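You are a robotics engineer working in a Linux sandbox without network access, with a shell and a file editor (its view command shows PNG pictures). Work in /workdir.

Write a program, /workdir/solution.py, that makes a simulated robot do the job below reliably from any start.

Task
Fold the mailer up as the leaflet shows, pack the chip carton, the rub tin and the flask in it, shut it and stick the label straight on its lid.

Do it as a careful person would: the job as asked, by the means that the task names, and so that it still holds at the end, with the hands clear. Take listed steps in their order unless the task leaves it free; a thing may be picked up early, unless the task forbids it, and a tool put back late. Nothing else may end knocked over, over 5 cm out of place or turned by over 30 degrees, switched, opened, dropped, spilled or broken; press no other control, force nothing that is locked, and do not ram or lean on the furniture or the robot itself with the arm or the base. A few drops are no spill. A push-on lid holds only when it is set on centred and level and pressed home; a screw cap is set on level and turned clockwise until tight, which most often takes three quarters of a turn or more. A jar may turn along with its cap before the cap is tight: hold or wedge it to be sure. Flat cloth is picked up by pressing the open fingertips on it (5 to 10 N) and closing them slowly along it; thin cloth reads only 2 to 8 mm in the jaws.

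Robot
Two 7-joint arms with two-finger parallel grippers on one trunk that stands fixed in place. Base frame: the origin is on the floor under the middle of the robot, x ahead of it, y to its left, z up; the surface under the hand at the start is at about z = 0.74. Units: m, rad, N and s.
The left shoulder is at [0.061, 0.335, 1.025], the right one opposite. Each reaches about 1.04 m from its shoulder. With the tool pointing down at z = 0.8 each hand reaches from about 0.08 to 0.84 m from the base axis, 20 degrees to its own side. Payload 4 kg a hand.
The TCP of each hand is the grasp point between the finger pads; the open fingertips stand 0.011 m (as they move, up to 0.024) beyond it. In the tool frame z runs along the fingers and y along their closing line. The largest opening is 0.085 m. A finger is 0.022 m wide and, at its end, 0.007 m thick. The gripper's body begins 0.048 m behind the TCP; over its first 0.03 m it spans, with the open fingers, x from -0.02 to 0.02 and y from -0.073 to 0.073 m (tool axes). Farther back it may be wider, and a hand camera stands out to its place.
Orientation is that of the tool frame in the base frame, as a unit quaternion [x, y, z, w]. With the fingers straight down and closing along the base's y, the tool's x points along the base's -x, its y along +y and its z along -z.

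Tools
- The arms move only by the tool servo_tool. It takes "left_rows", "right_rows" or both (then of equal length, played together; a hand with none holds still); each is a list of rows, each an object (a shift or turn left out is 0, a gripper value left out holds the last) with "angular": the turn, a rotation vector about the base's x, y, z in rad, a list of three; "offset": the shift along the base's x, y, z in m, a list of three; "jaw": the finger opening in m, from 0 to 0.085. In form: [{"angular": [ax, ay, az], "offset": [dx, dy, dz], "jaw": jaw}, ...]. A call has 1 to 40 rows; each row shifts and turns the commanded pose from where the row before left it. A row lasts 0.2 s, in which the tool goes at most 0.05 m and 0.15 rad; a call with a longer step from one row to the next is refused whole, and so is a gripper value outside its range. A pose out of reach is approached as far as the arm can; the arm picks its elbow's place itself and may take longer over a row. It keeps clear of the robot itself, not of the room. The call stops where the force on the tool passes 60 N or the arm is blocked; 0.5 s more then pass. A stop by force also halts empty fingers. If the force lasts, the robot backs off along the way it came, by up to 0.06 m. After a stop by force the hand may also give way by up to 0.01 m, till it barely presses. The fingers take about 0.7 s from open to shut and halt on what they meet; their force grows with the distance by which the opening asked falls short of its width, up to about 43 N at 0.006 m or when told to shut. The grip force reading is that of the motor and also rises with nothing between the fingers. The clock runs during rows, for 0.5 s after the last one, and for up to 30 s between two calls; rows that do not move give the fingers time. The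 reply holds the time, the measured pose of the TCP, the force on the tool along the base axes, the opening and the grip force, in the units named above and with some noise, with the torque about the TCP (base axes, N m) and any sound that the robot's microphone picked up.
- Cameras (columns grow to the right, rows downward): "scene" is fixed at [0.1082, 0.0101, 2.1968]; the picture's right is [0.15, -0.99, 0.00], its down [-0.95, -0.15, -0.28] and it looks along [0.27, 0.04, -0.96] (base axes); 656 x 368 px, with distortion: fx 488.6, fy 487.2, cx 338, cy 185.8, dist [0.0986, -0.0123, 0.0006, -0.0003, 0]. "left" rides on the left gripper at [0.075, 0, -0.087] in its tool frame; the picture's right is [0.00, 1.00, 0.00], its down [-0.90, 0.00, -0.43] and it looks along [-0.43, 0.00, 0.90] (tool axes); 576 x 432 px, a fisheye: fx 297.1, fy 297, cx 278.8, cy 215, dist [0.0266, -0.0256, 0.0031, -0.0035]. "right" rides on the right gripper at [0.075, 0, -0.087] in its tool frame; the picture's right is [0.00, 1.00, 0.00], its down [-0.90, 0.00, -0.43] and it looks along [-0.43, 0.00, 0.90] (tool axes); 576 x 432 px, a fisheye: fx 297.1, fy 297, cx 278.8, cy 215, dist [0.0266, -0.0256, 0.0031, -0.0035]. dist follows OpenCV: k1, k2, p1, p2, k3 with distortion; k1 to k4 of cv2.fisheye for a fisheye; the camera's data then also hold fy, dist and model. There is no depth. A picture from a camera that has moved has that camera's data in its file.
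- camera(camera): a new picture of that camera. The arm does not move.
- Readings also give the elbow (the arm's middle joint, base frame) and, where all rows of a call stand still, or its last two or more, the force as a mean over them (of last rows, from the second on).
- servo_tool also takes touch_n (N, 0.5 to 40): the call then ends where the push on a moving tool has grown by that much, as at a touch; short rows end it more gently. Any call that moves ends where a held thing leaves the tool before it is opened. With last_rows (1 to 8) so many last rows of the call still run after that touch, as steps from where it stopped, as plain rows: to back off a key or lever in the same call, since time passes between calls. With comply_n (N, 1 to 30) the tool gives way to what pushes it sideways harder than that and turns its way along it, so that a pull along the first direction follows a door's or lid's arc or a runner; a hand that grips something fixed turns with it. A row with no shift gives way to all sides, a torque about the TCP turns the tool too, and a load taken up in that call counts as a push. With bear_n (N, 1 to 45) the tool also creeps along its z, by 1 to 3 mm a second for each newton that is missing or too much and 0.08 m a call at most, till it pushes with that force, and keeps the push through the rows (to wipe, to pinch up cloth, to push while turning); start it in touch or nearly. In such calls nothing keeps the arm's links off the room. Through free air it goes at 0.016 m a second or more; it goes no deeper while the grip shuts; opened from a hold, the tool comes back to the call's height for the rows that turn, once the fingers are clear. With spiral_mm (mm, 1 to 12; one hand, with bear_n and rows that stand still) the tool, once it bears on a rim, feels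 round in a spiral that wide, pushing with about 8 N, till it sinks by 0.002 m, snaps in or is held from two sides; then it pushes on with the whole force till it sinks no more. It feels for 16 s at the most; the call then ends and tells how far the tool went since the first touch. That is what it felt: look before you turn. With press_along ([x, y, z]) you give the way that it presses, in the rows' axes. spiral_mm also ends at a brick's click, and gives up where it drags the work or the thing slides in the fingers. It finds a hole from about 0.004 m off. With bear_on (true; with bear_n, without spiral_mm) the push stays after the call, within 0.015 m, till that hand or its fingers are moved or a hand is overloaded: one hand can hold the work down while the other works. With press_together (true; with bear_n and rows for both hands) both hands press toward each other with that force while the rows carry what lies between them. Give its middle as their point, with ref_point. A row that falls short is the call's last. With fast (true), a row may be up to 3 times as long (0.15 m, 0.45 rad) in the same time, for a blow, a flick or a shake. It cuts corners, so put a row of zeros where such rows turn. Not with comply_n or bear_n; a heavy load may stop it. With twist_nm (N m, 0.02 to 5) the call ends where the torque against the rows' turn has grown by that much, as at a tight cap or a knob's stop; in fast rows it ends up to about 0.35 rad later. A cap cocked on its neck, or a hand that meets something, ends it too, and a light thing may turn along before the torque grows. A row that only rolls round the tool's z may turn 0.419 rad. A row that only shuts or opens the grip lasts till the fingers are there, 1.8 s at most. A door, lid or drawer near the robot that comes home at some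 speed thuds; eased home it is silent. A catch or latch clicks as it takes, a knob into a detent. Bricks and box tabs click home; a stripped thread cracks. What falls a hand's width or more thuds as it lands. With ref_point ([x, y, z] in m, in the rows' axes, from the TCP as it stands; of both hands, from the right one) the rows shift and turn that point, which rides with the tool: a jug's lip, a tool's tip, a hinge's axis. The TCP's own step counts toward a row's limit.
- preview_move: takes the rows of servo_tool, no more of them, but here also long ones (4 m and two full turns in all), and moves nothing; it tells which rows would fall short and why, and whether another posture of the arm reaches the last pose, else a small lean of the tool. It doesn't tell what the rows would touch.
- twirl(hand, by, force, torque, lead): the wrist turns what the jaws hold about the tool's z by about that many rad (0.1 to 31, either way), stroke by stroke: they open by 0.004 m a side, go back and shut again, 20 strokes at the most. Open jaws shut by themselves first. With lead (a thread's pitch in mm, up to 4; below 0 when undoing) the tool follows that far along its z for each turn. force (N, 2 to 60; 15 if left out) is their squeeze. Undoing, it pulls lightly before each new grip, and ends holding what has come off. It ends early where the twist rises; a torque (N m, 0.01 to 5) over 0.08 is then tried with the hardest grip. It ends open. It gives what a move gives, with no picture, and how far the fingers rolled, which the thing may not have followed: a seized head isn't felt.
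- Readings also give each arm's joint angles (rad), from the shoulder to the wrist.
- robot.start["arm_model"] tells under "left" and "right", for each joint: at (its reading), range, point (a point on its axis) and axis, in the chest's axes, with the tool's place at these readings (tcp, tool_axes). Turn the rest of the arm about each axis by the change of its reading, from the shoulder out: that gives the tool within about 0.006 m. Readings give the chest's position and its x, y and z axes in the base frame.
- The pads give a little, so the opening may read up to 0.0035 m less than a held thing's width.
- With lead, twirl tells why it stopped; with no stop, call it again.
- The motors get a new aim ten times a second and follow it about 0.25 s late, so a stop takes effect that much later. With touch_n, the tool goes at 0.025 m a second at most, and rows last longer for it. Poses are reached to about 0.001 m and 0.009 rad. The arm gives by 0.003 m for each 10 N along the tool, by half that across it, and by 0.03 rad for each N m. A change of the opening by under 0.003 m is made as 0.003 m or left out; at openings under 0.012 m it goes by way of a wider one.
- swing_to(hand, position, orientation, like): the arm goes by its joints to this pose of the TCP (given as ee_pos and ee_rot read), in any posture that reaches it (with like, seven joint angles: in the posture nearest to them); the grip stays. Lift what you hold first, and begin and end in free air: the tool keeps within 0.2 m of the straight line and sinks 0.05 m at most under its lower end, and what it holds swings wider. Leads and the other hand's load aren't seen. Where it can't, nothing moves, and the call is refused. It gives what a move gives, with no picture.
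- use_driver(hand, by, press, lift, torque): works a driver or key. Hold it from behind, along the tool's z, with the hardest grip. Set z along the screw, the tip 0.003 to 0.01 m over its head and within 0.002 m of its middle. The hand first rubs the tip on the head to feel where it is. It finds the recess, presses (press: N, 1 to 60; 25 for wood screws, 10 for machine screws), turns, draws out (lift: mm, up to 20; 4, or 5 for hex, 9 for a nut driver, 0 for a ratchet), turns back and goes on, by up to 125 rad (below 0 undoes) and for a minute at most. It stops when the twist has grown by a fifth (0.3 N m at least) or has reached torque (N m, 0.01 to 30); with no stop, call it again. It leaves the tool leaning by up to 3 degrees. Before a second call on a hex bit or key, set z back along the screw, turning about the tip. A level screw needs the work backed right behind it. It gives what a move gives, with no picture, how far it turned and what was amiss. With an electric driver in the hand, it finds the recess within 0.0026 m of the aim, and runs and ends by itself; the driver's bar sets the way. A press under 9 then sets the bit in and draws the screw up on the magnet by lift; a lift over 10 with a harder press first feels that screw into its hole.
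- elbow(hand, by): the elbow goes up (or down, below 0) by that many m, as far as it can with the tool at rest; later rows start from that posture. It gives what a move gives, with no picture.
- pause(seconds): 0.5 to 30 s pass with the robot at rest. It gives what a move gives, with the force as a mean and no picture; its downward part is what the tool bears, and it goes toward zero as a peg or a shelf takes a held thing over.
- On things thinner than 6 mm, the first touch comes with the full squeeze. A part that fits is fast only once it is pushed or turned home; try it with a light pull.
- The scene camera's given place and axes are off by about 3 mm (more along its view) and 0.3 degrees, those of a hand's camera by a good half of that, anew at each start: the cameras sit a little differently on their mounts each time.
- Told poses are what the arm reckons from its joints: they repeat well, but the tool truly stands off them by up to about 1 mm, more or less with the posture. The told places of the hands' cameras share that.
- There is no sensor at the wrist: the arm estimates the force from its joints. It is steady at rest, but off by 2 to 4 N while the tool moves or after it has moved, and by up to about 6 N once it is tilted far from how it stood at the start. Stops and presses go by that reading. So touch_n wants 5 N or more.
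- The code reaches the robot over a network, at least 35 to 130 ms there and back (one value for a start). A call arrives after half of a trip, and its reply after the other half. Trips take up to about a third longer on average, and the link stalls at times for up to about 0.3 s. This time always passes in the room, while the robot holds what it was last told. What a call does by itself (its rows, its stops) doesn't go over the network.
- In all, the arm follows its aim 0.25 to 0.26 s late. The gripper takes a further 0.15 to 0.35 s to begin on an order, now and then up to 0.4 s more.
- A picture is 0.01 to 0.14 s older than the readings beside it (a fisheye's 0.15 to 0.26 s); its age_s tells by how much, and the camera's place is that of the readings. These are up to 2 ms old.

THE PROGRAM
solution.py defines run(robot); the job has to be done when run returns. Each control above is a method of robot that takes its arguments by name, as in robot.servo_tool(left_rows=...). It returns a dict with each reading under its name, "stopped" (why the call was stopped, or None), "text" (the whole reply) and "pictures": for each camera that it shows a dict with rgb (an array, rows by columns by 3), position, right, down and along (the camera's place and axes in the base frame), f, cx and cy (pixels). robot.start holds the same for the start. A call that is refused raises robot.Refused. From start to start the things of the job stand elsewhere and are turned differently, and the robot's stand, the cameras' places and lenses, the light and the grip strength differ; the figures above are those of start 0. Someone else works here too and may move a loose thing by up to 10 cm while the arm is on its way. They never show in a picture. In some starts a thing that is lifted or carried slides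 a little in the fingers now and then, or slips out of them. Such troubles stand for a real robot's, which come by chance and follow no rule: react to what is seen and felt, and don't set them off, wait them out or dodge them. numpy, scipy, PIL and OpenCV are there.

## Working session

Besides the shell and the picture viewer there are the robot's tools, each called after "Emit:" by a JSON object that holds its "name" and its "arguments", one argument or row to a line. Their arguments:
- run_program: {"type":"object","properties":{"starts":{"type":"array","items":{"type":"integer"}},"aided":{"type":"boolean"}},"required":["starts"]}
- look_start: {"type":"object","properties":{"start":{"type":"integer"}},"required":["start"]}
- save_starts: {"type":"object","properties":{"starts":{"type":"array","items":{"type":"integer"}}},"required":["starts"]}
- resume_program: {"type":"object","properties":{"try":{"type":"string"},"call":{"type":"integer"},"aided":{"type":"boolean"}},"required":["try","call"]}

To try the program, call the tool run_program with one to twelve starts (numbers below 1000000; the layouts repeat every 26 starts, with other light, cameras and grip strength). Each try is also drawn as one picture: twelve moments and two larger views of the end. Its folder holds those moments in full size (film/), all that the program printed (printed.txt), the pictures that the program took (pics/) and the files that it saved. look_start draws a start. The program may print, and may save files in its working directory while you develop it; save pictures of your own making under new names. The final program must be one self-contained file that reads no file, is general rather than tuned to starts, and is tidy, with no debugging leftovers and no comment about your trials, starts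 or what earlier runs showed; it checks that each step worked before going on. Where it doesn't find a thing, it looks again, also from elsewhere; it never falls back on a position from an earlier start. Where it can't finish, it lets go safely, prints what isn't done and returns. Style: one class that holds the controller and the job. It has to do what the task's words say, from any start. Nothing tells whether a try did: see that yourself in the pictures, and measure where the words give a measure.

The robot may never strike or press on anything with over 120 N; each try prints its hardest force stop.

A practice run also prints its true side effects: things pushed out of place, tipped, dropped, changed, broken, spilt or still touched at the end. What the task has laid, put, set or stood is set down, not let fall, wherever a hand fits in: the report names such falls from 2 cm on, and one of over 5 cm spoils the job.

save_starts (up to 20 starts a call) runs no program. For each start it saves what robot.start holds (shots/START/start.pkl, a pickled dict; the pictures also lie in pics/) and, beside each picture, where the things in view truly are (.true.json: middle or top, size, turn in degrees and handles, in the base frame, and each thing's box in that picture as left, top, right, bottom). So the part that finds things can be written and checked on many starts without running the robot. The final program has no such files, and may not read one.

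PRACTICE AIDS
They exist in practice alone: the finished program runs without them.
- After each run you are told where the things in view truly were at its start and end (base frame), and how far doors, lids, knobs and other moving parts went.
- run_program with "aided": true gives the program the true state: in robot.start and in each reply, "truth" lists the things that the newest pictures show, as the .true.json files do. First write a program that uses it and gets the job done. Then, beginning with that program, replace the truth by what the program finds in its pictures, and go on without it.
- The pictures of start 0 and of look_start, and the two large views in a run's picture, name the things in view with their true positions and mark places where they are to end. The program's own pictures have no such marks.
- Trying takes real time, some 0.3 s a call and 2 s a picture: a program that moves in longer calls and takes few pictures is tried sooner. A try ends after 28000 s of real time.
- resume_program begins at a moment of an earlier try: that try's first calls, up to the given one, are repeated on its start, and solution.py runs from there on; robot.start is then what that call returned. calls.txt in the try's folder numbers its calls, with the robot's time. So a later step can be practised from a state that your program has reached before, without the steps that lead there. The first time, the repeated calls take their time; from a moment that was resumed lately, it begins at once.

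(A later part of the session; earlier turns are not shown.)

Emit:
{"name": "run_program", "arguments": {
  "starts": [38,42,47,33,51,53,55,57,61,65],
  "aided": true
}}

```text
start 38: the program ran to its end; ended at 1280 s after 598 calls; force stops 0; side effects: none; picture: runs/067_start38/film.png
truly, at the start (base frame, m): mailer middle [0.522, -0.122, 0.741], turned 128.0 degrees; chip carton middle [0.414, 0.208, 0.748], turned 55.0 degrees; mailer inside top [0.519, -0.125, 0.743], turned 128.0 degrees; rub tin middle [0.291, 0.163, 0.748], turned 93.0 degrees; flask middle [0.604, 0.177, 0.748], turned 173.0 degrees; label middle [0.419, -0.484, 0.815], turned -79.0 degrees; mailer left back ear middle [0.524, -0.275, 0.741], turned to 0.0 degrees (shut 90.0, open 0.0); mailer back wall middle [0.448, -0.181, 0.741], turned to -0.0 degrees (shut 90.0, open 0.0); mailer left outer wall middle [0.605, -0.228, 0.741], turned to -0.0 degrees (shut 90.0, open 0.0); mailer left lid wing middle [0.445, -0.328, 0.741], turned to 0.0 degrees (shut 90.0, open 0.0); mailer lid middle [0.375, -0.238, 0.741], turned to -0.0 degrees (shut 90.0, open 0.0); mailer left wall top middle [0.629, -0.258, 0.741], turned to 0.0 degrees (shut 90.0, open 0.0); mailer left inner wall middle [0.653, -0.288, 0.741], turned to 0.0 degrees (shut 90.0, open 0.0); mailer right back ear middle [0.374, -0.085, 0.741], turned to 0.0 degrees (shut 90.0, open 0.0); mailer left front ear middle [0.67, -0.16, 0.741], turned to -0.0 degrees (shut 90.0, open 0.0); mailer front wall middle [0.596, -0.064, 0.741], turned to 0.0 degrees (shut 90.0, open 0.0)
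truly, at the end (base frame, m): label middle [0.54, 0.076, 0.812], turned -92.0 degrees; mailer left wall top middle [0.541, 0.197, 0.813], turned to 80.3 degrees (shut 90.0, open 0.0); mailer right wall top middle [0.535, 0.006, 0.813], turned to 81.5 degrees (shut 90.0, open 0.0); mailer left outer wall middle [0.541, 0.2, 0.777], turned to 89.7 degrees (shut 90.0, open 0.0); mailer right outer wall middle [0.535, 0.003, 0.777], turned to 89.7 degrees (shut 90.0, open 0.0); mailer left inner wall middle [0.541, 0.193, 0.779], turned to 99.1 degrees (shut 90.0, open 0.0); mailer right inner wall middle [0.535, 0.01, 0.779], turned to 97.9 degrees (shut 90.0, open 0.0); mailer right lid wing middle [0.537, 0.019, 0.784], turned to 100.1 degrees (shut 90.0, open 0.0); mailer lid middle [0.539, 0.102, 0.81], turned to 91.5 degrees (shut 90.0, open 0.0); label feeder middle [0.453, -0.478, 0.777], turned -79.0 degrees; mailer front wall middle [0.479, 0.103, 0.777], turned to 89.4 degrees (shut 90.0, open 0.0); mailer tuck flap middle [0.482, 0.103, 0.776], turned to 88.1 degrees (shut 90.0, open 0.0); mailer back wall middle [0.597, 0.1, 0.777], turned to 90.8 degrees (shut 90.0, open 0.0); leaflet middle [0.857, -0.151, 0.873], turned -92.0 degrees; tumbler middle [0.88, 0.42, 0.786], turned -50.0 degrees
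truly, parts that move: mailer left back ear turns from 90 (shut) to 0 (open) degrees: 0 at the start, -68.5 to 147.2 on the way, 89.5 at the end; mailer back wall turns from 90 (shut) to 0 (open) degrees: -0 at the start, -0 to 160.3 on the way, 90.8 at the end; mailer left outer wall turns from 90 (shut) to 0 (open) degrees: -0 at the start, -0 to 90.3 on the way, 89.7 at the end; mailer left lid wing turns from 90 (shut) to 0 (open) degrees: 0 at the start, 0 to 172 on the way, 99.6 at the end; mailer lid turns from 90 (shut) to 0 (open) degrees: -0 at the start, -1.4 to 91.5 on the way, 91.5 at the end; mailer left wall top turns from 90 (shut) to 0 (open) degrees: 0 at the start, 0 to 91.5 on the way, 80.3 at the end; mailer left inner wall turns from 90 (shut) to 0 (open) degrees: 0 at the start, 0 to 110.6 on the way, 99.1 at the end; mailer right back ear turns from 90 (shut) to 0 (open) degrees: 0 at the start, -68.5 to 151.3 on the way, 89.5 at the end
Trying to pack the rub tin: stopped in row 5 (left hand): the held thing left the tool; the commanded pose is now the measured one

start 42: the program ran to its end; ended at 1232 s after 552 calls; force stops 0; side effects: none; picture: runs/067_start42/film.png
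truly, at the start (base frame, m): mailer middle [0.449, -0.054, 0.741], turned -55.0 degrees; chip carton middle [0.421, 0.408, 0.748], turned -88.0 degrees; mailer inside top [0.452, -0.052, 0.743], turned -55.0 degrees; rub tin middle [0.314, 0.234, 0.748], turned 13.0 degrees; flask middle [0.485, 0.285, 0.748], turned 155.0 degrees; label middle [0.425, -0.351, 0.815], turned -121.0 degrees; mailer right outer wall middle [0.525, -0.164, 0.741], turned to -0.0 degrees (shut 90.0, open 0.0); mailer right wall top middle [0.547, -0.196, 0.741], turned to 0.0 degrees (shut 90.0, open 0.0); mailer right inner wall middle [0.569, -0.228, 0.741], turned to 0.0 degrees (shut 90.0, open 0.0); mailer right front ear middle [0.441, -0.207, 0.741], turned to -0.0 degrees (shut 90.0, open 0.0); mailer right back ear middle [0.594, -0.101, 0.741], turned to 0.0 degrees (shut 90.0, open 0.0); mailer left lid wing middle [0.539, 0.146, 0.741], turned to 0.0 degrees (shut 90.0, open 0.0); mailer front wall middle [0.371, -0.108, 0.741], turned to 0.0 degrees (shut 90.0, open 0.0); label feeder middle [0.455, -0.369, 0.777], turned -121.0 degrees; mailer back wall middle [0.527, 0.0, 0.741], turned to -0.0 degrees (shut 90.0, open 0.0); mailer left back ear middle [0.456, 0.099, 0.741], turned to 0.0 degrees (shut 90.0, open 0.0)
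truly, at the end (base frame, m): label middle [0.539, 0.074, 0.812], turned -88.0 degrees; mailer right wall top middle [0.539, 0.004, 0.813], turned to 79.5 degrees (shut 90.0, open 0.0); mailer left wall top middle [0.537, 0.194, 0.812], turned to 92.5 degrees (shut 90.0, open 0.0); label feeder middle [0.455, -0.369, 0.777], turned -121.0 degrees; mailer right outer wall middle [0.539, 0.001, 0.777], turned to 89.7 degrees (shut 90.0, open 0.0); mailer left outer wall middle [0.537, 0.198, 0.777], turned to 89.6 degrees (shut 90.0, open 0.0); mailer right inner wall middle [0.539, 0.008, 0.779], turned to 99.8 degrees (shut 90.0, open 0.0); mailer left inner wall middle [0.537, 0.19, 0.777], turned to 86.9 degrees (shut 90.0, open 0.0); mailer right lid wing middle [0.541, 0.017, 0.784], turned to 99.9 degrees (shut 90.0, open 0.0); mailer left lid wing middle [0.539, 0.181, 0.784], turned to 100.2 degrees (shut 90.0, open 0.0); mailer lid middle [0.539, 0.099, 0.81], turned to 91.5 degrees (shut 90.0, open 0.0); mailer front wall middle [0.479, 0.098, 0.777], turned to 89.4 degrees (shut 90.0, open 0.0); mailer tuck flap middle [0.482, 0.098, 0.776], turned to 88.1 degrees (shut 90.0, open 0.0); mailer back wall middle [0.597, 0.1, 0.777], turned to 90.8 degrees (shut 90.0, open 0.0); leaflet middle [0.907, -0.026, 0.873], turned -89.0 degrees
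truly, parts that move: mailer right outer wall turns from 90 (shut) to 0 (open) degrees: -0 at the start, -0.6 to 90.4 on the way, 89.7 at the end; mailer right wall top turns from 90 (shut) to 0 (open) degrees: 0 at the start, -0.9 to 80.9 on the way, 79.5 at the end; mailer right inner wall turns from 90 (shut) to 0 (open) degrees: 0 at the start, 0 to 137 on the way, 99.8 at the end; mailer right front ear turns from 90 (shut) to 0 (open) degrees: -0 at the start, -64 to 153.4 on the way, 89.5 at the end; mailer right back ear turns from 90 (shut) to 0 (open) degrees: 0 at the start, -71.4 to 150.9 on the way, 89.5 at the end; mailer left lid wing turns from 90 (shut) to 0 (open) degrees: 0 at the start, 0 to 172 on the way, 100.2 at the end; mailer front wall turns from 90 (shut) to 0 (open) degrees: 0 at the start, 0 to 159.1 on the way, 89.4 at the end; mailer back wall turns from 90 (shut) to 0 (open) degrees: -0 at the start, -0 to 160.9 on the way, 90.8 at the end

start 47: the program ran to its end; ended at 1132 s after 540 calls; force stops 0; side effects: none; picture: runs/067_start47/film.png
truly, at the start (base frame, m): mailer middle [0.418, 0.033, 0.741], turned -102.0 degrees; chip carton middle [0.747, 0.308, 0.748], turned 159.0 degrees; mailer inside top [0.422, 0.033, 0.743], turned -102.0 degrees; rub tin middle [0.49, 0.402, 0.748], turned 150.0 degrees; flask middle [0.633, 0.218, 0.748], turned 173.0 degrees; label middle [0.619, -0.308, 0.815], turned -125.0 degrees; mailer left inner wall middle [0.461, 0.24, 0.741], turned to 0.0 degrees (shut 90.0, open 0.0); mailer left wall top middle [0.453, 0.203, 0.741], turned to 0.0 degrees (shut 90.0, open 0.0); mailer right back ear middle [0.485, -0.104, 0.741], turned to 0.0 degrees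 (shut 90.0, open 0.0); mailer left outer wall middle [0.445, 0.165, 0.741], turned to -0.0 degrees (shut 90.0, open 0.0); mailer right outer wall middle [0.391, -0.098, 0.741], turned to -0.0 degrees (shut 90.0, open 0.0); mailer right wall top middle [0.383, -0.136, 0.741], turned to 0.0 degrees (shut 90.0, open 0.0); mailer left back ear middle [0.534, 0.133, 0.741], turned to 0.0 degrees (shut 90.0, open 0.0); mailer back wall middle [0.511, 0.014, 0.741], turned to -0.0 degrees (shut 90.0, open 0.0); mailer right inner wall middle [0.375, -0.173, 0.741], turned to 0.0 degrees (shut 90.0, open 0.0); mailer right lid wing middle [0.579, -0.116, 0.741], turned to 0.0 degrees (shut 90.0, open 0.0)
truly, at the end (base frame, m): mailer middle [0.54, 0.099, 0.741], turned -91.0 degrees; label middle [0.541, 0.074, 0.812], turned -90.0 degrees; mailer right wall top middle [0.538, 0.004, 0.813], turned to 79.0 degrees (shut 90.0, open 0.0); mailer left wall top middle [0.542, 0.194, 0.813], turned to 83.2 degrees (shut 90.0, open 0.0); label feeder middle [0.647, -0.329, 0.777], turned -125.0 degrees; mailer left outer wall middle [0.542, 0.197, 0.777], turned to 89.7 degrees (shut 90.0, open 0.0); mailer right outer wall middle [0.538, 0.001, 0.777], turned to 89.7 degrees (shut 90.0, open 0.0); mailer right inner wall middle [0.538, 0.008, 0.779], turned to 100.3 degrees (shut 90.0, open 0.0); mailer left inner wall middle [0.542, 0.19, 0.778], turned to 96.2 degrees (shut 90.0, open 0.0); mailer left lid wing middle [0.543, 0.181, 0.784], turned to 100.2 degrees (shut 90.0, open 0.0); mailer right lid wing middle [0.54, 0.017, 0.784], turned to 100.1 degrees (shut 90.0, open 0.0); mailer lid middle [0.541, 0.099, 0.81], turned to 91.5 degrees (shut 90.0, open 0.0);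 mailer front wall middle [0.481, 0.1, 0.777], turned to 89.4 degrees (shut 90.0, open 0.0); mailer tuck flap middle [0.484, 0.1, 0.776], turned to 88.1 degrees (shut 90.0, open 0.0); mailer back wall middle [0.599, 0.098, 0.777], turned to 90.8 degrees (shut 90.0, open 0.0); leaflet middle [0.896, -0.025, 0.873], turned -87.0 degrees
truly, parts that move: mailer left inner wall turns from 90 (shut) to 0 (open) degrees: 0 at the start, 0 to 122.6 on the way, 96.2 at the end; mailer left wall top turns from 90 (shut) to 0 (open) degrees: 0 at the start, -0.8 to 85.5 on the way, 83.2 at the end; mailer right back ear turns from 90 (shut) to 0 (open) degrees: 0 at the start, -69.9 to 150.2 on the way, 89.5 at the end; mailer left outer wall turns from 90 (shut) to 0 (open) degrees: -0 at the start, -0 to 90.4 on the way, 89.7 at the end; mailer right outer wall turns from 90 (shut) to 0 (open) degrees: -0 at the start, -1.1 to 90.4 on the way, 89.7 at the end; mailer right wall top turns from 90 (shut) to 0 (open) degrees: 0 at the start, -0.9 to 80.6 on the way, 79 at the end; mailer left back ear turns from 90 (shut) to 0 (open) degrees: 0 at the start, -69.9 to 148.9 on the way, 89.5 at the end; mailer back wall turns from 90 (shut) to 0 (open) degrees: -0 at the start, -0 to 160.5 on the way, 90.8 at the end

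start 33: the program ran to its end; ended at 1121 s after 530 calls; force stops 0; side effects: none; picture: runs/067_start33/film.png
truly, at the start (base frame, m): mailer middle [0.442, -0.174, 0.741], turned -111.0 degrees; chip carton middle [0.55, 0.31, 0.748], turned 117.0 degrees; mailer inside top [0.446, -0.175, 0.743], turned -111.0 degrees; rub tin middle [0.454, 0.132, 0.748], turned 119.0 degrees; flask middle [0.616, 0.154, 0.748], turned -140.0 degrees; label middle [0.663, -0.434, 0.815], turned -125.0 degrees; mailer back wall middle [0.53, -0.209, 0.741], turned to -0.0 degrees (shut 90.0, open 0.0); mailer left inner wall middle [0.519, 0.022, 0.741], turned to 0.0 degrees (shut 90.0, open 0.0); mailer right back ear middle [0.485, -0.321, 0.741], turned to 0.0 degrees (shut 90.0, open 0.0); mailer left wall top middle [0.505, -0.013, 0.741], turned to 0.0 degrees (shut 90.0, open 0.0); mailer left front ear middle [0.4, -0.027, 0.741], turned to -0.0 degrees (shut 90.0, open 0.0); mailer lid middle [0.617, -0.243, 0.741], turned to -0.0 degrees (shut 90.0, open 0.0); mailer right outer wall middle [0.393, -0.299, 0.741], turned to -0.0 degrees (shut 90.0, open 0.0); mailer left outer wall middle [0.491, -0.049, 0.741], turned to -0.0 degrees (shut 90.0, open 0.0); mailer right lid wing middle [0.575, -0.348, 0.741], turned to 0.0 degrees (shut 90.0, open 0.0); mailer left back ear middle [0.573, -0.095, 0.741], turned to 0.0 degrees (shut 90.0, open 0.0)
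truly, at the end (base frame, m): label middle [0.539, 0.074, 0.812], turned -92.0 degrees; mailer right wall top middle [0.538, 0.005, 0.813], turned to 78.8 degrees (shut 90.0, open 0.0); mailer left wall top middle [0.541, 0.196, 0.813], turned to 80.4 degrees (shut 90.0, open 0.0); mailer right outer wall middle [0.537, 0.002, 0.777], turned to 89.7 degrees (shut 90.0, open 0.0); mailer left outer wall middle [0.541, 0.199, 0.777], turned to 89.7 degrees (shut 90.0, open 0.0); mailer right inner wall middle [0.538, 0.009, 0.779], turned to 100.5 degrees (shut 90.0, open 0.0); mailer left inner wall middle [0.541, 0.192, 0.779], turned to 98.9 degrees (shut 90.0, open 0.0); mailer right lid wing middle [0.539, 0.018, 0.784], turned to 100.2 degrees (shut 90.0, open 0.0); mailer left lid wing middle [0.542, 0.183, 0.784], turned to 100.1 degrees (shut 90.0, open 0.0); mailer lid middle [0.54, 0.101, 0.81], turned to 91.5 degrees (shut 90.0, open 0.0); mailer front wall middle [0.48, 0.102, 0.777], turned to 89.5 degrees (shut 90.0, open 0.0); mailer tuck flap middle [0.483, 0.102, 0.776], turned to 88.1 degrees (shut 90.0, open 0.0); mailer back wall middle [0.598, 0.1, 0.777], turned to 90.8 degrees (shut 90.0, open 0.0); label feeder middle [0.691, -0.454, 0.777], turned -125.0 degrees
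truly, parts that move: mailer back wall turns from 90 (shut) to 0 (open) degrees: -0 at the start, -0 to 159.9 on the way, 90.8 at the end; mailer left inner wall turns from 90 (shut) to 0 (open) degrees: 0 at the start, 0 to 109.2 on the way, 98.9 at the end; mailer right back ear turns from 90 (shut) to 0 (open) degrees: 0 at the start, -67.7 to 149.7 on the way, 89.5 at the end; mailer left wall top turns from 90 (shut) to 0 (open) degrees: 0 at the start, 0 to 92.4 on the way, 80.4 at the end; mailer left front ear turns from 90 (shut) to 0 (open) degrees: -0 at the start, -69.7 to 149.8 on the way, 89.5 at the end; mailer lid turns from 90 (shut) to 0 (open) degrees: -0 at the start, -0.3 to 91.5 on the way, 91.5 at the end; mailer right outer wall turns from 90 (shut) to 0 (open) degrees: -0 at the start, -0.3 to 90.4 on the way, 89.7 at the end; mailer left outer wall turns from 90 (shut) to 0 (open) degrees: -0 at the start, -0 to 90.3 on the way, 89.7 at the end

start 51: the program ran to its end; ended at 1162 s after 533 calls; force stops 0; side effects: none; picture: runs/067_start51/film.png
truly, at the start (base frame, m): mailer middle [0.513, -0.008, 0.741], turned -115.0 degrees; chip carton middle [0.76, 0.327, 0.748], turned 36.0 degrees; mailer inside top [0.517, -0.009, 0.743], turned -115.0 degrees; rub tin middle [0.513, 0.253, 0.748], turned -140.0 degrees; flask middle [0.734, 0.181, 0.748], turned 92.0 degrees; label middle [0.665, -0.4, 0.815], turned -60.0 degrees; mailer right wall top middle [0.441, -0.165, 0.741], turned to 0.0 degrees (shut 90.0, open 0.0); mailer right outer wall middle [0.457, -0.129, 0.741], turned to -0.0 degrees (shut 90.0, open 0.0); mailer left front ear middle [0.479, 0.141, 0.741], turned to -0.0 degrees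 (shut 90.0, open 0.0); mailer right inner wall middle [0.425, -0.2, 0.741], turned to 0.0 degrees (shut 90.0, open 0.0); mailer right front ear middle [0.378, -0.079, 0.741], turned to -0.0 degrees (shut 90.0, open 0.0); mailer left inner wall middle [0.601, 0.184, 0.741], turned to 0.0 degrees (shut 90.0, open 0.0); mailer left wall top middle [0.585, 0.15, 0.741], turned to 0.0 degrees (shut 90.0, open 0.0); mailer right back ear middle [0.547, -0.157, 0.741], turned to 0.0 degrees (shut 90.0, open 0.0); mailer left outer wall middle [0.569, 0.114, 0.741], turned to -0.0 degrees (shut 90.0, open 0.0); mailer front wall middle [0.428, 0.032, 0.741], turned to 0.0 degrees (shut 90.0, open 0.0)
truly, at the end (base frame, m): mailer middle [0.54, 0.103, 0.741], turned -90.0 degrees; label middle [0.54, 0.078, 0.812], turned -91.0 degrees; mailer right wall top middle [0.54, 0.008, 0.813], turned to 80.8 degrees (shut 90.0, open 0.0); mailer left wall top middle [0.541, 0.198, 0.813], turned to 79.4 degrees (shut 90.0, open 0.0); mailer right outer wall middle [0.54, 0.005, 0.777], turned to 89.7 degrees (shut 90.0, open 0.0); mailer left outer wall middle [0.541, 0.202, 0.777], turned to 89.7 degrees (shut 90.0, open 0.0); mailer right inner wall middle [0.54, 0.012, 0.779], turned to 98.5 degrees (shut 90.0, open 0.0); mailer left inner wall middle [0.541, 0.195, 0.779], turned to 100.0 degrees (shut 90.0, open 0.0); mailer right lid wing middle [0.541, 0.021, 0.784], turned to 100.0 degrees (shut 90.0, open 0.0); mailer left lid wing middle [0.543, 0.186, 0.784], turned to 100.2 degrees (shut 90.0, open 0.0); label feeder middle [0.695, -0.383, 0.777], turned -60.0 degrees; mailer lid middle [0.541, 0.103, 0.81], turned to 91.5 degrees (shut 90.0, open 0.0); mailer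 front wall middle [0.481, 0.104, 0.777], turned to 89.4 degrees (shut 90.0, open 0.0); mailer tuck flap middle [0.484, 0.104, 0.776], turned to 88.1 degrees (shut 90.0, open 0.0); mailer back wall middle [0.599, 0.103, 0.777], turned to 90.8 degrees (shut 90.0, open 0.0)
truly, parts that move: mailer right wall top turns from 90 (shut) to 0 (open) degrees: 0 at the start, -0.9 to 99.1 on the way, 80.8 at the end; mailer right outer wall turns from 90 (shut) to 0 (open) degrees: -0 at the start, -0.1 to 90.3 on the way, 89.7 at the end; mailer left front ear turns from 90 (shut) to 0 (open) degrees: -0 at the start, -60.9 to 153.6 on the way, 89.5 at the end; mailer right inner wall turns from 90 (shut) to 0 (open) degrees: 0 at the start, -0.3 to 110.9 on the way, 98.5 at the end; mailer right front ear turns from 90 (shut) to 0 (open) degrees: -0 at the start, -60.9 to 156.5 on the way, 89.5 at the end; mailer left inner wall turns from 90 (shut) to 0 (open) degrees: 0 at the start, 0 to 112.7 on the way, 100 at the end; mailer left wall top turns from 90 (shut) to 0 (open) degrees: 0 at the start, 0 to 89.2 on the way, 79.4 at the end; mailer right back ear turns from 90 (shut) to 0 (open) degrees: 0 at the start, -65.8 to 148.5 on the way, 89.5 at the end

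start 53: the program ran to its end; ended at 1077 s after 509 calls; force stops 0; side effects: none; picture: runs/067_start53/film.png
truly, at the start (base frame, m): mailer middle [0.512, 0.053, 0.741], turned -96.0 degrees; chip carton middle [0.749, 0.39, 0.748], turned -63.0 degrees; mailer inside top [0.516, 0.053, 0.743], turned -96.0 degrees; rub tin middle [0.567, 0.402, 0.748], turned -135.0 degrees; flask middle [0.802, 0.208, 0.748], turned 166.0 degrees; label middle [0.659, -0.302, 0.815], turned -97.0 degrees; mailer right inner wall middle [0.492, -0.157, 0.741], turned to 0.0 degrees (shut 90.0, open 0.0); mailer right wall top middle [0.495, -0.119, 0.741], turned to 0.0 degrees (shut 90.0, open 0.0); mailer right outer wall middle [0.499, -0.08, 0.741], turned to -0.0 degrees (shut 90.0, open 0.0); mailer right back ear middle [0.593, -0.077, 0.741], turned to 0.0 degrees (shut 90.0, open 0.0); mailer right front ear middle [0.408, -0.058, 0.741], turned to -0.0 degrees (shut 90.0, open 0.0); mailer left inner wall middle [0.533, 0.263, 0.741], turned to 0.0 degrees (shut 90.0, open 0.0); mailer right lid wing middle [0.688, -0.078, 0.741], turned to 0.0 degrees (shut 90.0, open 0.0); mailer left wall top middle [0.529, 0.225, 0.741], turned to 0.0 degrees (shut 90.0, open 0.0); label feeder middle [0.694, -0.307, 0.777], turned -97.0 degrees; mailer back wall middle [0.607, 0.044, 0.741], turned to -0.0 degrees (shut 90.0, open 0.0)
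truly, at the end (base frame, m): label middle [0.539, 0.077, 0.812], turned -91.0 degrees; mailer right wall top middle [0.537, 0.005, 0.813], turned to 79.7 degrees (shut 90.0, open 0.0); mailer left wall top middle [0.539, 0.196, 0.812], turned to 90.7 degrees (shut 90.0, open 0.0); mailer right outer wall middle [0.537, 0.002, 0.777], turned to 89.7 degrees (shut 90.0, open 0.0); mailer left outer wall middle [0.539, 0.199, 0.777], turned to 89.6 degrees (shut 90.0, open 0.0); mailer right inner wall middle [0.537, 0.009, 0.779], turned to 99.7 degrees (shut 90.0, open 0.0); mailer left inner wall middle [0.539, 0.192, 0.777], turned to 88.8 degrees (shut 90.0, open 0.0); mailer right lid wing middle [0.539, 0.018, 0.784], turned to 100.0 degrees (shut 90.0, open 0.0); mailer left lid wing middle [0.54, 0.183, 0.784], turned to 100.1 degrees (shut 90.0, open 0.0); label feeder middle [0.694, -0.307, 0.777], turned -97.0 degrees; mailer lid middle [0.538, 0.1, 0.81], turned to 91.5 degrees (shut 90.0, open 0.0); mailer front wall middle [0.478, 0.101, 0.777], turned to 89.4 degrees (shut 90.0, open 0.0); mailer tuck flap middle [0.482, 0.101, 0.776], turned to 88.1 degrees (shut 90.0, open 0.0); mailer back wall middle [0.596, 0.1, 0.777], turned to 90.8 degrees (shut 90.0, open 0.0)
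truly, parts that move: mailer right inner wall turns from 90 (shut) to 0 (open) degrees: 0 at the start, -0.3 to 137.5 on the way, 99.7 at the end; mailer right wall top turns from 90 (shut) to 0 (open) degrees: 0 at the start, -0.9 to 81.1 on the way, 79.7 at the end; mailer right outer wall turns from 90 (shut) to 0 (open) degrees: -0 at the start, -0.1 to 90.4 on the way, 89.7 at the end; mailer right back ear turns from 90 (shut) to 0 (open) degrees: 0 at the start, -66.2 to 148.7 on the way, 89.5 at the end; mailer right front ear turns from 90 (shut) to 0 (open) degrees: -0 at the start, -70.5 to 156.8 on the way, 89.5 at the end; mailer left inner wall turns from 90 (shut) to 0 (open) degrees: 0 at the start, 0 to 112.8 on the way, 88.8 at the end; mailer right lid wing turns from 90 (shut) to 0 (open) degrees: 0 at the start, 0 to 172 on the way, 100 at the end; mailer left wall top turns from 90 (shut) to 0 (open) degrees: 0 at the start, -0.7 to 92.9 on the way, 90.7 at the end

start 55: the program ran to its end; ended at 1136 s after 523 calls; force stops 0; side effects: none; picture: runs/067_start55/film.png
truly, at the start (base frame, m): mailer middle [0.424, -0.049, 0.741], turned -80.0 degrees; chip carton middle [0.421, 0.34, 0.748], turned 123.0 degrees; mailer inside top [0.428, -0.048, 0.743], turned -80.0 degrees; rub tin middle [0.753, 0.342, 0.748], turned -72.0 degrees; flask middle [0.732, 0.155, 0.748], turned 161.0 degrees; label middle [0.606, -0.38, 0.815], turned -88.0 degrees; mailer right back ear middle [0.536, -0.153, 0.741], turned to 0.0 degrees (shut 90.0, open 0.0); mailer right outer wall middle [0.447, -0.181, 0.741], turned to -0.0 degrees (shut 90.0, open 0.0); mailer left back ear middle [0.496, 0.087, 0.741], turned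 to 0.0 degrees (shut 90.0, open 0.0); mailer left inner wall middle [0.389, 0.16, 0.741], turned to 0.0 degrees (shut 90.0, open 0.0); mailer right wall top middle [0.453, -0.219, 0.741], turned to 0.0 degrees (shut 90.0, open 0.0); mailer left wall top middle [0.395, 0.122, 0.741], turned to 0.0 degrees (shut 90.0, open 0.0); mailer left lid wing middle [0.59, 0.095, 0.741], turned to 0.0 degrees (shut 90.0, open 0.0); mailer right inner wall middle [0.46, -0.257, 0.741], turned to 0.0 degrees (shut 90.0, open 0.0); mailer right lid wing middle [0.628, -0.129, 0.741], turned to 0.0 degrees (shut 90.0, open 0.0); mailer left outer wall middle [0.402, 0.083, 0.741], turned to -0.0 degrees (shut 90.0, open 0.0)
truly, at the end (base frame, m): mailer middle [0.531, 0.1, 0.741], turned -90.0 degrees; label middle [0.532, 0.074, 0.812], turned -90.0 degrees; mailer left wall top middle [0.531, 0.196, 0.813], turned to 78.0 degrees (shut 90.0, open 0.0); mailer right wall top middle [0.531, 0.005, 0.813], turned to 81.2 degrees (shut 90.0, open 0.0); mailer left outer wall middle [0.531, 0.199, 0.777], turned to 89.7 degrees (shut 90.0, open 0.0); mailer right outer wall middle [0.531, 0.002, 0.777], turned to 89.7 degrees (shut 90.0, open 0.0); mailer left inner wall middle [0.531, 0.192, 0.779], turned to 101.3 degrees (shut 90.0, open 0.0); mailer right inner wall middle [0.531, 0.009, 0.779], turned to 98.1 degrees (shut 90.0, open 0.0); mailer left lid wing middle [0.533, 0.183, 0.784], turned to 100.0 degrees (shut 90.0, open 0.0); mailer right lid wing middle [0.533, 0.018, 0.784], turned to 100.4 degrees (shut 90.0, open 0.0); label feeder middle [0.641, -0.379, 0.777], turned -88.0 degrees; mailer lid middle [0.532, 0.1, 0.81], turned to 91.5 degrees (shut 90.0, open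 0.0); mailer front wall middle [0.472, 0.1, 0.777], turned to 89.4 degrees (shut 90.0, open 0.0); mailer tuck flap middle [0.475, 0.1, 0.776], turned to 88.1 degrees (shut 90.0, open 0.0); mailer back wall middle [0.59, 0.1, 0.777], turned to 90.8 degrees (shut 90.0, open 0.0)
truly, parts that move: mailer right back ear turns from 90 (shut) to 0 (open) degrees: 0 at the start, -64.5 to 149.3 on the way, 89.5 at the end; mailer right outer wall turns from 90 (shut) to 0 (open) degrees: -0 at the start, -1.5 to 90.3 on the way, 89.7 at the end; mailer left back ear turns from 90 (shut) to 0 (open) degrees: 0 at the start, -64.5 to 150.1 on the way, 89.5 at the end; mailer left inner wall turns from 90 (shut) to 0 (open) degrees: 0 at the start, 0 to 132.4 on the way, 101.3 at the end; mailer right wall top turns from 90 (shut) to 0 (open) degrees: 0 at the start, -0.9 to 98.9 on the way, 81.2 at the end; mailer left wall top turns from 90 (shut) to 0 (open) degrees: 0 at the start, -0.1 to 80.3 on the way, 78 at the end; mailer left lid wing turns from 90 (shut) to 0 (open) degrees: 0 at the start, 0 to 172 on the way, 100 at the end; mailer right inner wall turns from 90 (shut) to 0 (open) degrees: 0 at the start, 0 to 110.4 on the way, 98.1 at the end

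start 57: the program ran to its end; ended at 1198 s after 573 calls; force stops 0; side effects: none; picture: runs/067_start57/film.png
truly, at the start (base frame, m): mailer middle [0.513, -0.047, 0.741], turned 46.0 degrees; chip carton middle [0.777, 0.161, 0.748], turned -125.0 degrees; mailer inside top [0.51, -0.044, 0.743], turned 46.0 degrees; rub tin middle [0.468, 0.283, 0.748], turned -110.0 degrees; flask middle [0.592, 0.238, 0.748], turned 76.0 degrees; label middle [0.424, -0.419, 0.815], turned -98.0 degrees; mailer left front ear middle [0.495, -0.199, 0.741], turned to -0.0 degrees (shut 90.0, open 0.0); mailer right lid wing middle [0.457, 0.165, 0.741], turned to 0.0 degrees (shut 90.0, open 0.0); mailer left outer wall middle [0.419, -0.143, 0.741], turned to -0.0 degrees (shut 90.0, open 0.0); mailer left wall top middle [0.392, -0.171, 0.741], turned to -0.0 degrees (shut 90.0, open 0.0); mailer right back ear middle [0.53, 0.105, 0.741], turned to 0.0 degrees (shut 90.0, open 0.0); mailer left inner wall middle [0.366, -0.198, 0.741], turned to 0.0 degrees (shut 90.0, open 0.0); label feeder middle [0.459, -0.423, 0.777], turned -98.0 degrees; mailer front wall middle [0.58, -0.112, 0.741], turned to 0.0 degrees (shut 90.0, open 0.0); mailer lid middle [0.378, 0.084, 0.741], turned to -0.0 degrees (shut 90.0, open 0.0); mailer right wall top middle [0.633, 0.077, 0.741], turned to 0.0 degrees (shut 90.0, open 0.0)
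truly, at the end (base frame, m): mailer middle [0.54, 0.099, 0.741], turned -90.0 degrees; label middle [0.541, 0.072, 0.812], turned -91.0 degrees; mailer right wall top middle [0.54, 0.004, 0.813], turned to 80.5 degrees (shut 90.0, open 0.0); mailer left wall top middle [0.54, 0.194, 0.813], turned to 79.2 degrees (shut 90.0, open 0.0); mailer right outer wall middle [0.54, 0.0, 0.777], turned to 89.7 degrees (shut 90.0, open 0.0); mailer left outer wall middle [0.54, 0.197, 0.777], turned to 89.7 degrees (shut 90.0, open 0.0); mailer right inner wall middle [0.54, 0.008, 0.779], turned to 98.9 degrees (shut 90.0, open 0.0); mailer left inner wall middle [0.54, 0.19, 0.779], turned to 100.1 degrees (shut 90.0, open 0.0); mailer right lid wing middle [0.541, 0.017, 0.784], turned to 100.3 degrees (shut 90.0, open 0.0); mailer left lid wing middle [0.542, 0.181, 0.784], turned to 100.2 degrees (shut 90.0, open 0.0); label feeder middle [0.459, -0.423, 0.777], turned -98.0 degrees; mailer lid middle [0.54, 0.099, 0.81], turned to 91.5 degrees (shut 90.0, open 0.0); mailer front wall middle [0.481, 0.099, 0.777], turned to 89.4 degrees (shut 90.0, open 0.0); mailer tuck flap middle [0.484, 0.099, 0.776], turned to 88.1 degrees (shut 90.0, open 0.0); mailer back wall middle [0.598, 0.099, 0.777], turned to 90.8 degrees (shut 90.0, open 0.0); leaflet middle [0.929, -0.138, 0.873], turned -94.0 degrees
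truly, parts that move: mailer left front ear turns from 90 (shut) to 0 (open) degrees: -0 at the start, -65.4 to 150.3 on the way, 89.5 at the end; mailer right lid wing turns from 90 (shut) to 0 (open) degrees: 0 at the start, 0 to 172 on the way, 100.3 at the end; mailer left outer wall turns from 90 (shut) to 0 (open) degrees: -0 at the start, -0 to 90.3 on the way, 89.7 at the end; mailer left wall top turns from 90 (shut) to 0 (open) degrees: -0 at the start, -0 to 82.9 on the way, 79.2 at the end; mailer right back ear turns from 90 (shut) to 0 (open) degrees: 0 at the start, -68.6 to 148.8 on the way, 89.5 at the end; mailer left inner wall turns from 90 (shut) to 0 (open) degrees: 0 at the start, 0 to 112 on the way, 100.1 at the end; mailer front wall turns from 90 (shut) to 0 (open) degrees: 0 at the start, 0 to 159.8 on the way, 89.4 at the end; mailer lid turns from 90 (shut) to 0 (open) degrees: -0 at the start, -0 to 91.5 on the way, 91.5 at the end

start 61: the program ran to its end; ended at 1020 s after 479 calls; force stops 0; side effects: none; picture: runs/067_start61/film.png
truly, at the start (base frame, m): mailer middle [0.371, 0.014, 0.741], turned -92.0 degrees; chip carton middle [0.377, 0.425, 0.748], turned -9.0 degrees; mailer inside top [0.375, 0.014, 0.743], turned -92.0 degrees; rub tin middle [0.531, 0.402, 0.748], turned 166.0 degrees; flask middle [0.634, 0.226, 0.748], turned -114.0 degrees; label middle [0.373, -0.331, 0.815], turned -89.0 degrees; mailer right outer wall middle [0.367, -0.12, 0.741], turned to -0.0 degrees (shut 90.0, open 0.0); mailer back wall middle [0.466, 0.011, 0.741], turned to -0.0 degrees (shut 90.0, open 0.0); mailer front wall middle [0.277, 0.016, 0.741], turned to -0.0 degrees (shut 90.0, open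 0.0); mailer right back ear middle [0.461, -0.11, 0.741], turned to 0.0 degrees (shut 90.0, open 0.0); mailer right front ear middle [0.274, -0.105, 0.741], turned to -0.0 degrees (shut 90.0, open 0.0); mailer right wall top middle [0.366, -0.159, 0.741], turned to 0.0 degrees (shut 90.0, open 0.0); mailer right inner wall middle [0.365, -0.197, 0.741], turned to 0.0 degrees (shut 90.0, open 0.0); mailer left outer wall middle [0.375, 0.148, 0.741], turned to -0.0 degrees (shut 90.0, open 0.0); mailer lid middle [0.558, 0.008, 0.741], turned to -0.0 degrees (shut 90.0, open 0.0); mailer left back ear middle [0.467, 0.132, 0.741], turned to 0.0 degrees (shut 90.0, open 0.0)
truly, at the end (base frame, m): mailer middle [0.482, -0.029, 0.741], turned -90.0 degrees; chip carton middle [0.377, 0.425, 0.748], turned -9.0 degrees; mailer inside top [0.486, -0.029, 0.743], turned -90.0 degrees; rub tin middle [0.531, 0.402, 0.748], turned 166.0 degrees; flask middle [0.633, 0.272, 0.748], turned -114.0 degrees; label middle [0.373, -0.331, 0.815], turned -89.0 degrees; label feeder middle [0.408, -0.33, 0.777], turned -89.0 degrees; mailer right lid wing middle [0.542, -0.142, 0.87], turned to 0.3 degrees (shut 90.0, open 0.0); mailer right wall top middle [0.482, -0.124, 0.813], turned to 80.2 degrees (shut 90.0, open 0.0); mailer right outer wall middle [0.482, -0.127, 0.777], turned to 89.7 degrees (shut 90.0, open 0.0); mailer right inner wall middle [0.482, -0.12, 0.779], turned to 99.2 degrees (shut 90.0, open 0.0); mailer tuck flap middle [0.543, -0.029, 0.959], turned to -0.0 degrees (shut 90.0, open 0.0); mailer lid middle [0.542, -0.029, 0.87], turned to 0.2 degrees (shut 90.0, open 0.0); mailer front wall middle [0.422, -0.029, 0.777], turned to 89.1 degrees (shut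 90.0, open 0.0); mailer back wall middle [0.541, -0.029, 0.777], turned to 89.3 degrees (shut 90.0, open 0.0); mailer left wall top middle [0.482, 0.066, 0.813], turned to 80.1 degrees (shut 90.0, open 0.0)
truly, parts that move: mailer right outer wall turns from 90 (shut) to 0 (open) degrees: -0 at the start, -0.4 to 90.3 on the way, 89.7 at the end; mailer back wall turns from 90 (shut) to 0 (open) degrees: -0 at the start, -0 to 160.2 on the way, 89.3 at the end; mailer front wall turns from 90 (shut) to 0 (open) degrees: -0 at the start, -0.1 to 160.7 on the way, 89.1 at the end; mailer right back ear turns from 90 (shut) to 0 (open) degrees: 0 at the start, -68.7 to 151.5 on the way, 89.5 at the end; mailer right front ear turns from 90 (shut) to 0 (open) degrees: -0 at the start, -69.9 to 155.9 on the way, 89.5 at the end; mailer right wall top turns from 90 (shut) to 0 (open) degrees: 0 at the start, -1 to 98.5 on the way, 80.2 at the end; mailer right inner wall turns from 90 (shut) to 0 (open) degrees: 0 at the start, 0 to 108.2 on the way, 99.2 at the end; mailer left outer wall turns from 90 (shut) to 0 (open) degrees: -0 at the start, -0 to 90.4 on the way, 89.7 at the end
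Trying to pack the chip carton: the chip carton doesn't stay in view
Trying to pack the chip carton: the chip carton doesn't stay in view
Trying to pack the chip carton: the chip carton doesn't stay in view
Trying to pack the chip carton: the chip carton doesn't stay in view
Trying to pack the chip carton: the chip carton doesn't stay in view
Stopped: couldn't pack the chip carton. Not done: pack the goods, shut the lid, stick the label on.

start 65: the program ran to its end; ended at 1262 s after 586 calls; force stops 0; side effects: none; picture: runs/067_start65/film.png
truly, at the start (base frame, m): mailer middle [0.581, -0.172, 0.741], turned -143.0 degrees; chip carton middle [0.497, 0.142, 0.748], turned 32.0 degrees; mailer inside top [0.583, -0.175, 0.743], turned -143.0 degrees; rub tin middle [0.527, 0.393, 0.748], turned 26.0 degrees; flask middle [0.659, 0.151, 0.748], turned 97.0 degrees; label middle [0.509, -0.504, 0.815], turned -94.0 degrees; mailer right back ear middle [0.539, -0.319, 0.741], turned to 0.0 degrees (shut 90.0, open 0.0); mailer right lid wing middle [0.601, -0.39, 0.741], turned to 0.0 degrees (shut 90.0, open 0.0); mailer right outer wall middle [0.473, -0.251, 0.741], turned to -0.0 degrees (shut 90.0, open 0.0); mailer right wall top middle [0.442, -0.275, 0.741], turned to -0.0 degrees (shut 90.0, open 0.0); label feeder middle [0.543, -0.506, 0.777], turned -94.0 degrees; mailer back wall middle [0.637, -0.248, 0.741], turned to -0.0 degrees (shut 90.0, open 0.0); mailer right inner wall middle [0.411, -0.298, 0.741], turned to 0.0 degrees (shut 90.0, open 0.0); mailer lid middle [0.692, -0.322, 0.741], turned to -0.0 degrees (shut 90.0, open 0.0); mailer right front ear middle [0.428, -0.169, 0.741], turned to -0.0 degrees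 (shut 90.0, open 0.0); mailer tuck flap middle [0.746, -0.394, 0.741], turned to -0.0 degrees (shut 90.0, open 0.0)
truly, at the end (base frame, m): label middle [0.536, 0.073, 0.812], turned -89.0 degrees; mailer left wall top middle [0.534, 0.195, 0.813], turned to 80.3 degrees (shut 90.0, open 0.0); mailer right wall top middle [0.535, 0.004, 0.813], turned to 79.6 degrees (shut 90.0, open 0.0); mailer left outer wall middle [0.534, 0.198, 0.777], turned to 89.7 degrees (shut 90.0, open 0.0); mailer right outer wall middle [0.535, 0.001, 0.777], turned to 89.7 degrees (shut 90.0, open 0.0); mailer left inner wall middle [0.534, 0.191, 0.779], turned to 99.1 degrees (shut 90.0, open 0.0); mailer right inner wall middle [0.535, 0.008, 0.779], turned to 99.7 degrees (shut 90.0, open 0.0); mailer left lid wing middle [0.536, 0.182, 0.784], turned to 100.2 degrees (shut 90.0, open 0.0); mailer right lid wing middle [0.537, 0.017, 0.784], turned to 100.3 degrees (shut 90.0, open 0.0); mailer lid middle [0.535, 0.1, 0.81], turned to 91.5 degrees (shut 90.0, open 0.0); mailer front wall middle [0.475, 0.099, 0.777], turned to 89.4 degrees (shut 90.0, open 0.0); mailer tuck flap middle [0.479, 0.099, 0.776], turned to 88.1 degrees (shut 90.0, open 0.0); mailer back wall middle [0.593, 0.1, 0.777], turned to 90.8 degrees (shut 90.0, open 0.0); label feeder middle [0.543, -0.506, 0.777], turned -94.0 degrees
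truly, parts that move: mailer right back ear turns from 90 (shut) to 0 (open) degrees: 0 at the start, -67.7 to 151.1 on the way, 89.5 at the end; mailer right lid wing turns from 90 (shut) to 0 (open) degrees: 0 at the start, 0 to 172 on the way, 100.3 at the end; mailer right outer wall turns from 90 (shut) to 0 (open) degrees: -0 at the start, -1.2 to 90.5 on the way, 89.7 at the end; mailer right wall top turns from 90 (shut) to 0 (open) degrees: -0 at the start, -0.9 to 81.3 on the way, 79.6 at the end; mailer back wall turns from 90 (shut) to 0 (open) degrees: -0 at the start, -0 to 160 on the way, 90.8 at the end; mailer right inner wall turns from 90 (shut) to 0 (open) degrees: 0 at the start, 0 to 137.4 on the way, 99.7 at the end; mailer lid turns from 90 (shut) to 0 (open) degrees: -0 at the start, -0 to 91.5 on the way, 91.5 at the end; mailer right front ear turns from 90 (shut) to 0 (open) degrees: -0 at the start, -69.8 to 153.6 on the way, 89.5 at the end
```

```bash
cd /workdir/dev; ./S -b 067 | cut -c1-190 | uniq | head -90
```

```text
# 067_start33
303 665s seat_side<roll_side r(94,29,14) F(-1,2,1) o10.4 !! stopped in row 1 (right hand): the held thing left the tool; the commanded pose is now the measured one | rwt=58
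   NOTE label on lid 21.1,5.9,-0.0 True true 22,4,90,0,10
   NOTE label on lid 25.2,3.1,0.2 True true 26,1,89,0,10
   NOTE label on lid 25.4,2.1,-0.9 True true 27,0,72,-1,2
   NOTE label on lid 25.4,2.0,-0.9 True true 27,0,72,-1,2
 END 1121s
# 067_start38
389 817s pack<act l(-168,-35,88) F(-1,2,-1) o46.8 !! stopped in row 5 (left hand): the held thing left the tool; the commanded pose is now the measured one
pack the rub tin @373 795.6s TROUBLE stopped in row 5 (left hand): the held thing left the tool; the commanded pose is now the measured one
   NOTE label on lid 23.7,5.2,0.0 True true 24,4,89,0,10
   NOTE label on lid 24.3,4.6,-0.0 True true 26,3,72,0,2
   NOTE label on lid 24.3,4.7,0.1 True true 26,3,72,0,2
 END 1280s
# 067_start42
314 712s seat_side<roll_side r(94,29,13) F(4,2,3) o9.9 !! stopped in row 1 (right hand): the held thing left the tool; the commanded pose is now the measured one | riw=112 rwt=67
   NOTE label on lid 22.6,4.0,0.8 True true 22,1,88,0,16
   NOTE label on lid 24.2,3.1,1.2 True true 25,1,72,1,2
   NOTE label on lid 24.3,3.2,1.1 True true 25,1,72,1,2
 END 1232s
# 067_start47
218 462s seat_side<roll_side l(-95,28,15) F(-1,1,1) o9.2 !! stopped in row 1 (left hand): the held thing left the tool; the commanded pose is now the measured one
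223 466s seat_side<roll_side l(-94,28,13) F(-1,-1,4) o10.5 !! stopped in row 1 (left hand): the held thing left the tool; the commanded pose is now the measured one
292 626s seat_side<roll_side r(94,28,15) F(0,-1,1) o19.0 !! stopped in row 1 (right hand): the held thing left the tool; the commanded pose is now the measured one | riw=120
297 631s seat_side<roll_side r(94,28,13) F(1,1,1) o10.5 !! stopped in row 1 (right hand): the held thing left the tool; the commanded pose is now the measured one
310 648s seat_side<roll_side r(93,28,13) F(2,2,0) o9.5 !! stopped in row 1 (right hand): the held thing left the tool; the commanded pose is now the measured one | riw=111 rwt=69
314 652s seat_side<roll_side r(93,29,12) F(3,2,-1) o9.5 !! stopped in row 2 (right hand): the held thing left the tool; the commanded pose is now the measured one
   NOTE label on lid 24.0,3.4,0.3 True true 24,1,88,0,11
   NOTE label on lid 24.5,3.2,0.7 True true 25,0,72,1,2
   NOTE label on lid 24.3,3.0,0.5 True true 25,1,72,1,2
 END 1132s
# 067_start51
243 529s seat_side<roll_side l(-96,27,15) F(1,1,3) o9.2 !! stopped in row 1 (left hand): the held thing left the tool; the commanded pose is now the measured one | liw=106 lwt=74
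   NOTE label on lid 25.8,4.1,-2.2 True true 26,4,89,-3,9
   NOTE label on lid 25.0,3.1,0.0 True true 26,2,89,-1,10
   NOTE label on lid 24.8,2.5,-0.5 True true 25,-0,72,-1,2
 END 1162s
# 067_start53
198 431s seat_side<roll_side l(-94,28,13) F(-1,-0,3) o10.4 !! stopped in row 1 (left hand): the held thing left the tool; the commanded pose is now the measured one
   NOTE label on lid 22.7,4.1,0.2 True true 23,2,89,0,10
   NOTE label on lid 22.9,3.4,-1.0 True true 23,1,72,0,2
 END 1077s
# 067_start55
   NOTE label on lid 25.5,5.8,-0.8 True true 26,4,90,-1,10
   NOTE label on lid 25.1,4.1,-0.4 True true 26,2,89,0,10
   NOTE label on lid 25.4,3.1,-0.3 True true 26,1,72,0,2
   NOTE label on lid 25.3,3.0,-0.3 True true 26,1,72,0,2
 END 1136s
# 067_start57
   NOTE label on lid 25.9,4.3,-0.4 True true 25,2,89,-1,10
   NOTE label on lid 26.0,3.9,-0.7 True true 26,1,72,-1,2
   NOTE label on lid 25.9,3.8,-0.6 True true 27,1,72,-1,2
 END 1198s
# 067_start61
pack the chip carton @335 755.8s TROUBLE the chip carton doesn't stay in view
pack the chip carton @363 802.8s TROUBLE the chip carton doesn't stay in view
pack the chip carton @392 856.9s TROUBLE the chip carton doesn't stay in view
pack the chip carton @421 911.2s TROUBLE the chip carton doesn't stay in view
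pack the chip carton @450 965.3s TROUBLE the chip carton doesn't stay in view
 END 1020s
Stopped: couldn't pack the chip carton. Not done: pack the goods, shut the lid, stick the label on.
# 067_start65
285 623s roll_side<act l(-93,4,20) F(0,-1,1) o12.4 !! stopped in row 8 (left hand): the held thing left the tool; the commanded pose is now the measured one | bw=85 liw=103 lwt=76
351 771s seat_side<roll_side r(95,27,13) F(3,0,3) o10.4 !! stopped in row 1 (right hand): the held thing left the tool; the commanded pose is now the measured one
   NOTE label on lid 25.7,4.2,0.4 True true 26,2,90,1,10
   NOTE label on lid 26.1,3.7,0.2 True true 27,1,72,1,2
   NOTE label on lid 26.2,3.7,0.1 True true 27,1,72,1,2
 END 1262s
```

```bash
cd /workdir; ls; ls dev dev/src; wc -l dev/src/*; ls -d runs/* 2>/dev/null | tail -15
```

```text
dev
geo.py
pics
runs
shots
solution.py
start0
dev:
L
R
S
base0.py
clear.py
core.py
core_old.py
debug.py
dry.py
dryall.sh
ed.py
layouts.py
mk.sh
mont.py
off.py
ops.py
ops_old.py
pic.py
src
swv.py
t_c.py
t_cage.py
t_feat.py
t_fit.py
t_g2.py
t_g3.py
t_g4.py
t_goods.py
t_out.py
t_sur.py
tiles.py
util.py

dev/src:
1_model.py
2_motion.py
3_sight.py
4_look.py
5_table.py
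6_fold.py
7_label.py
8_job.py
  290 dev/src/1_model.py
  279 dev/src/2_motion.py
  238 dev/src/3_sight.py
   86 dev/src/4_look.py
  211 dev/src/5_table.py
  426 dev/src/6_fold.py
  132 dev/src/7_label.py
  107 dev/src/8_job.py
 1769 total
runs/062_start30
runs/063_start30
runs/064_start30
runs/065_start30
runs/066_start30
runs/067_start33
runs/067_start38
runs/067_start42
runs/067_start47
runs/067_start51
runs/067_start53
runs/067_start55
runs/067_start57
runs/067_start61
runs/067_start65
```

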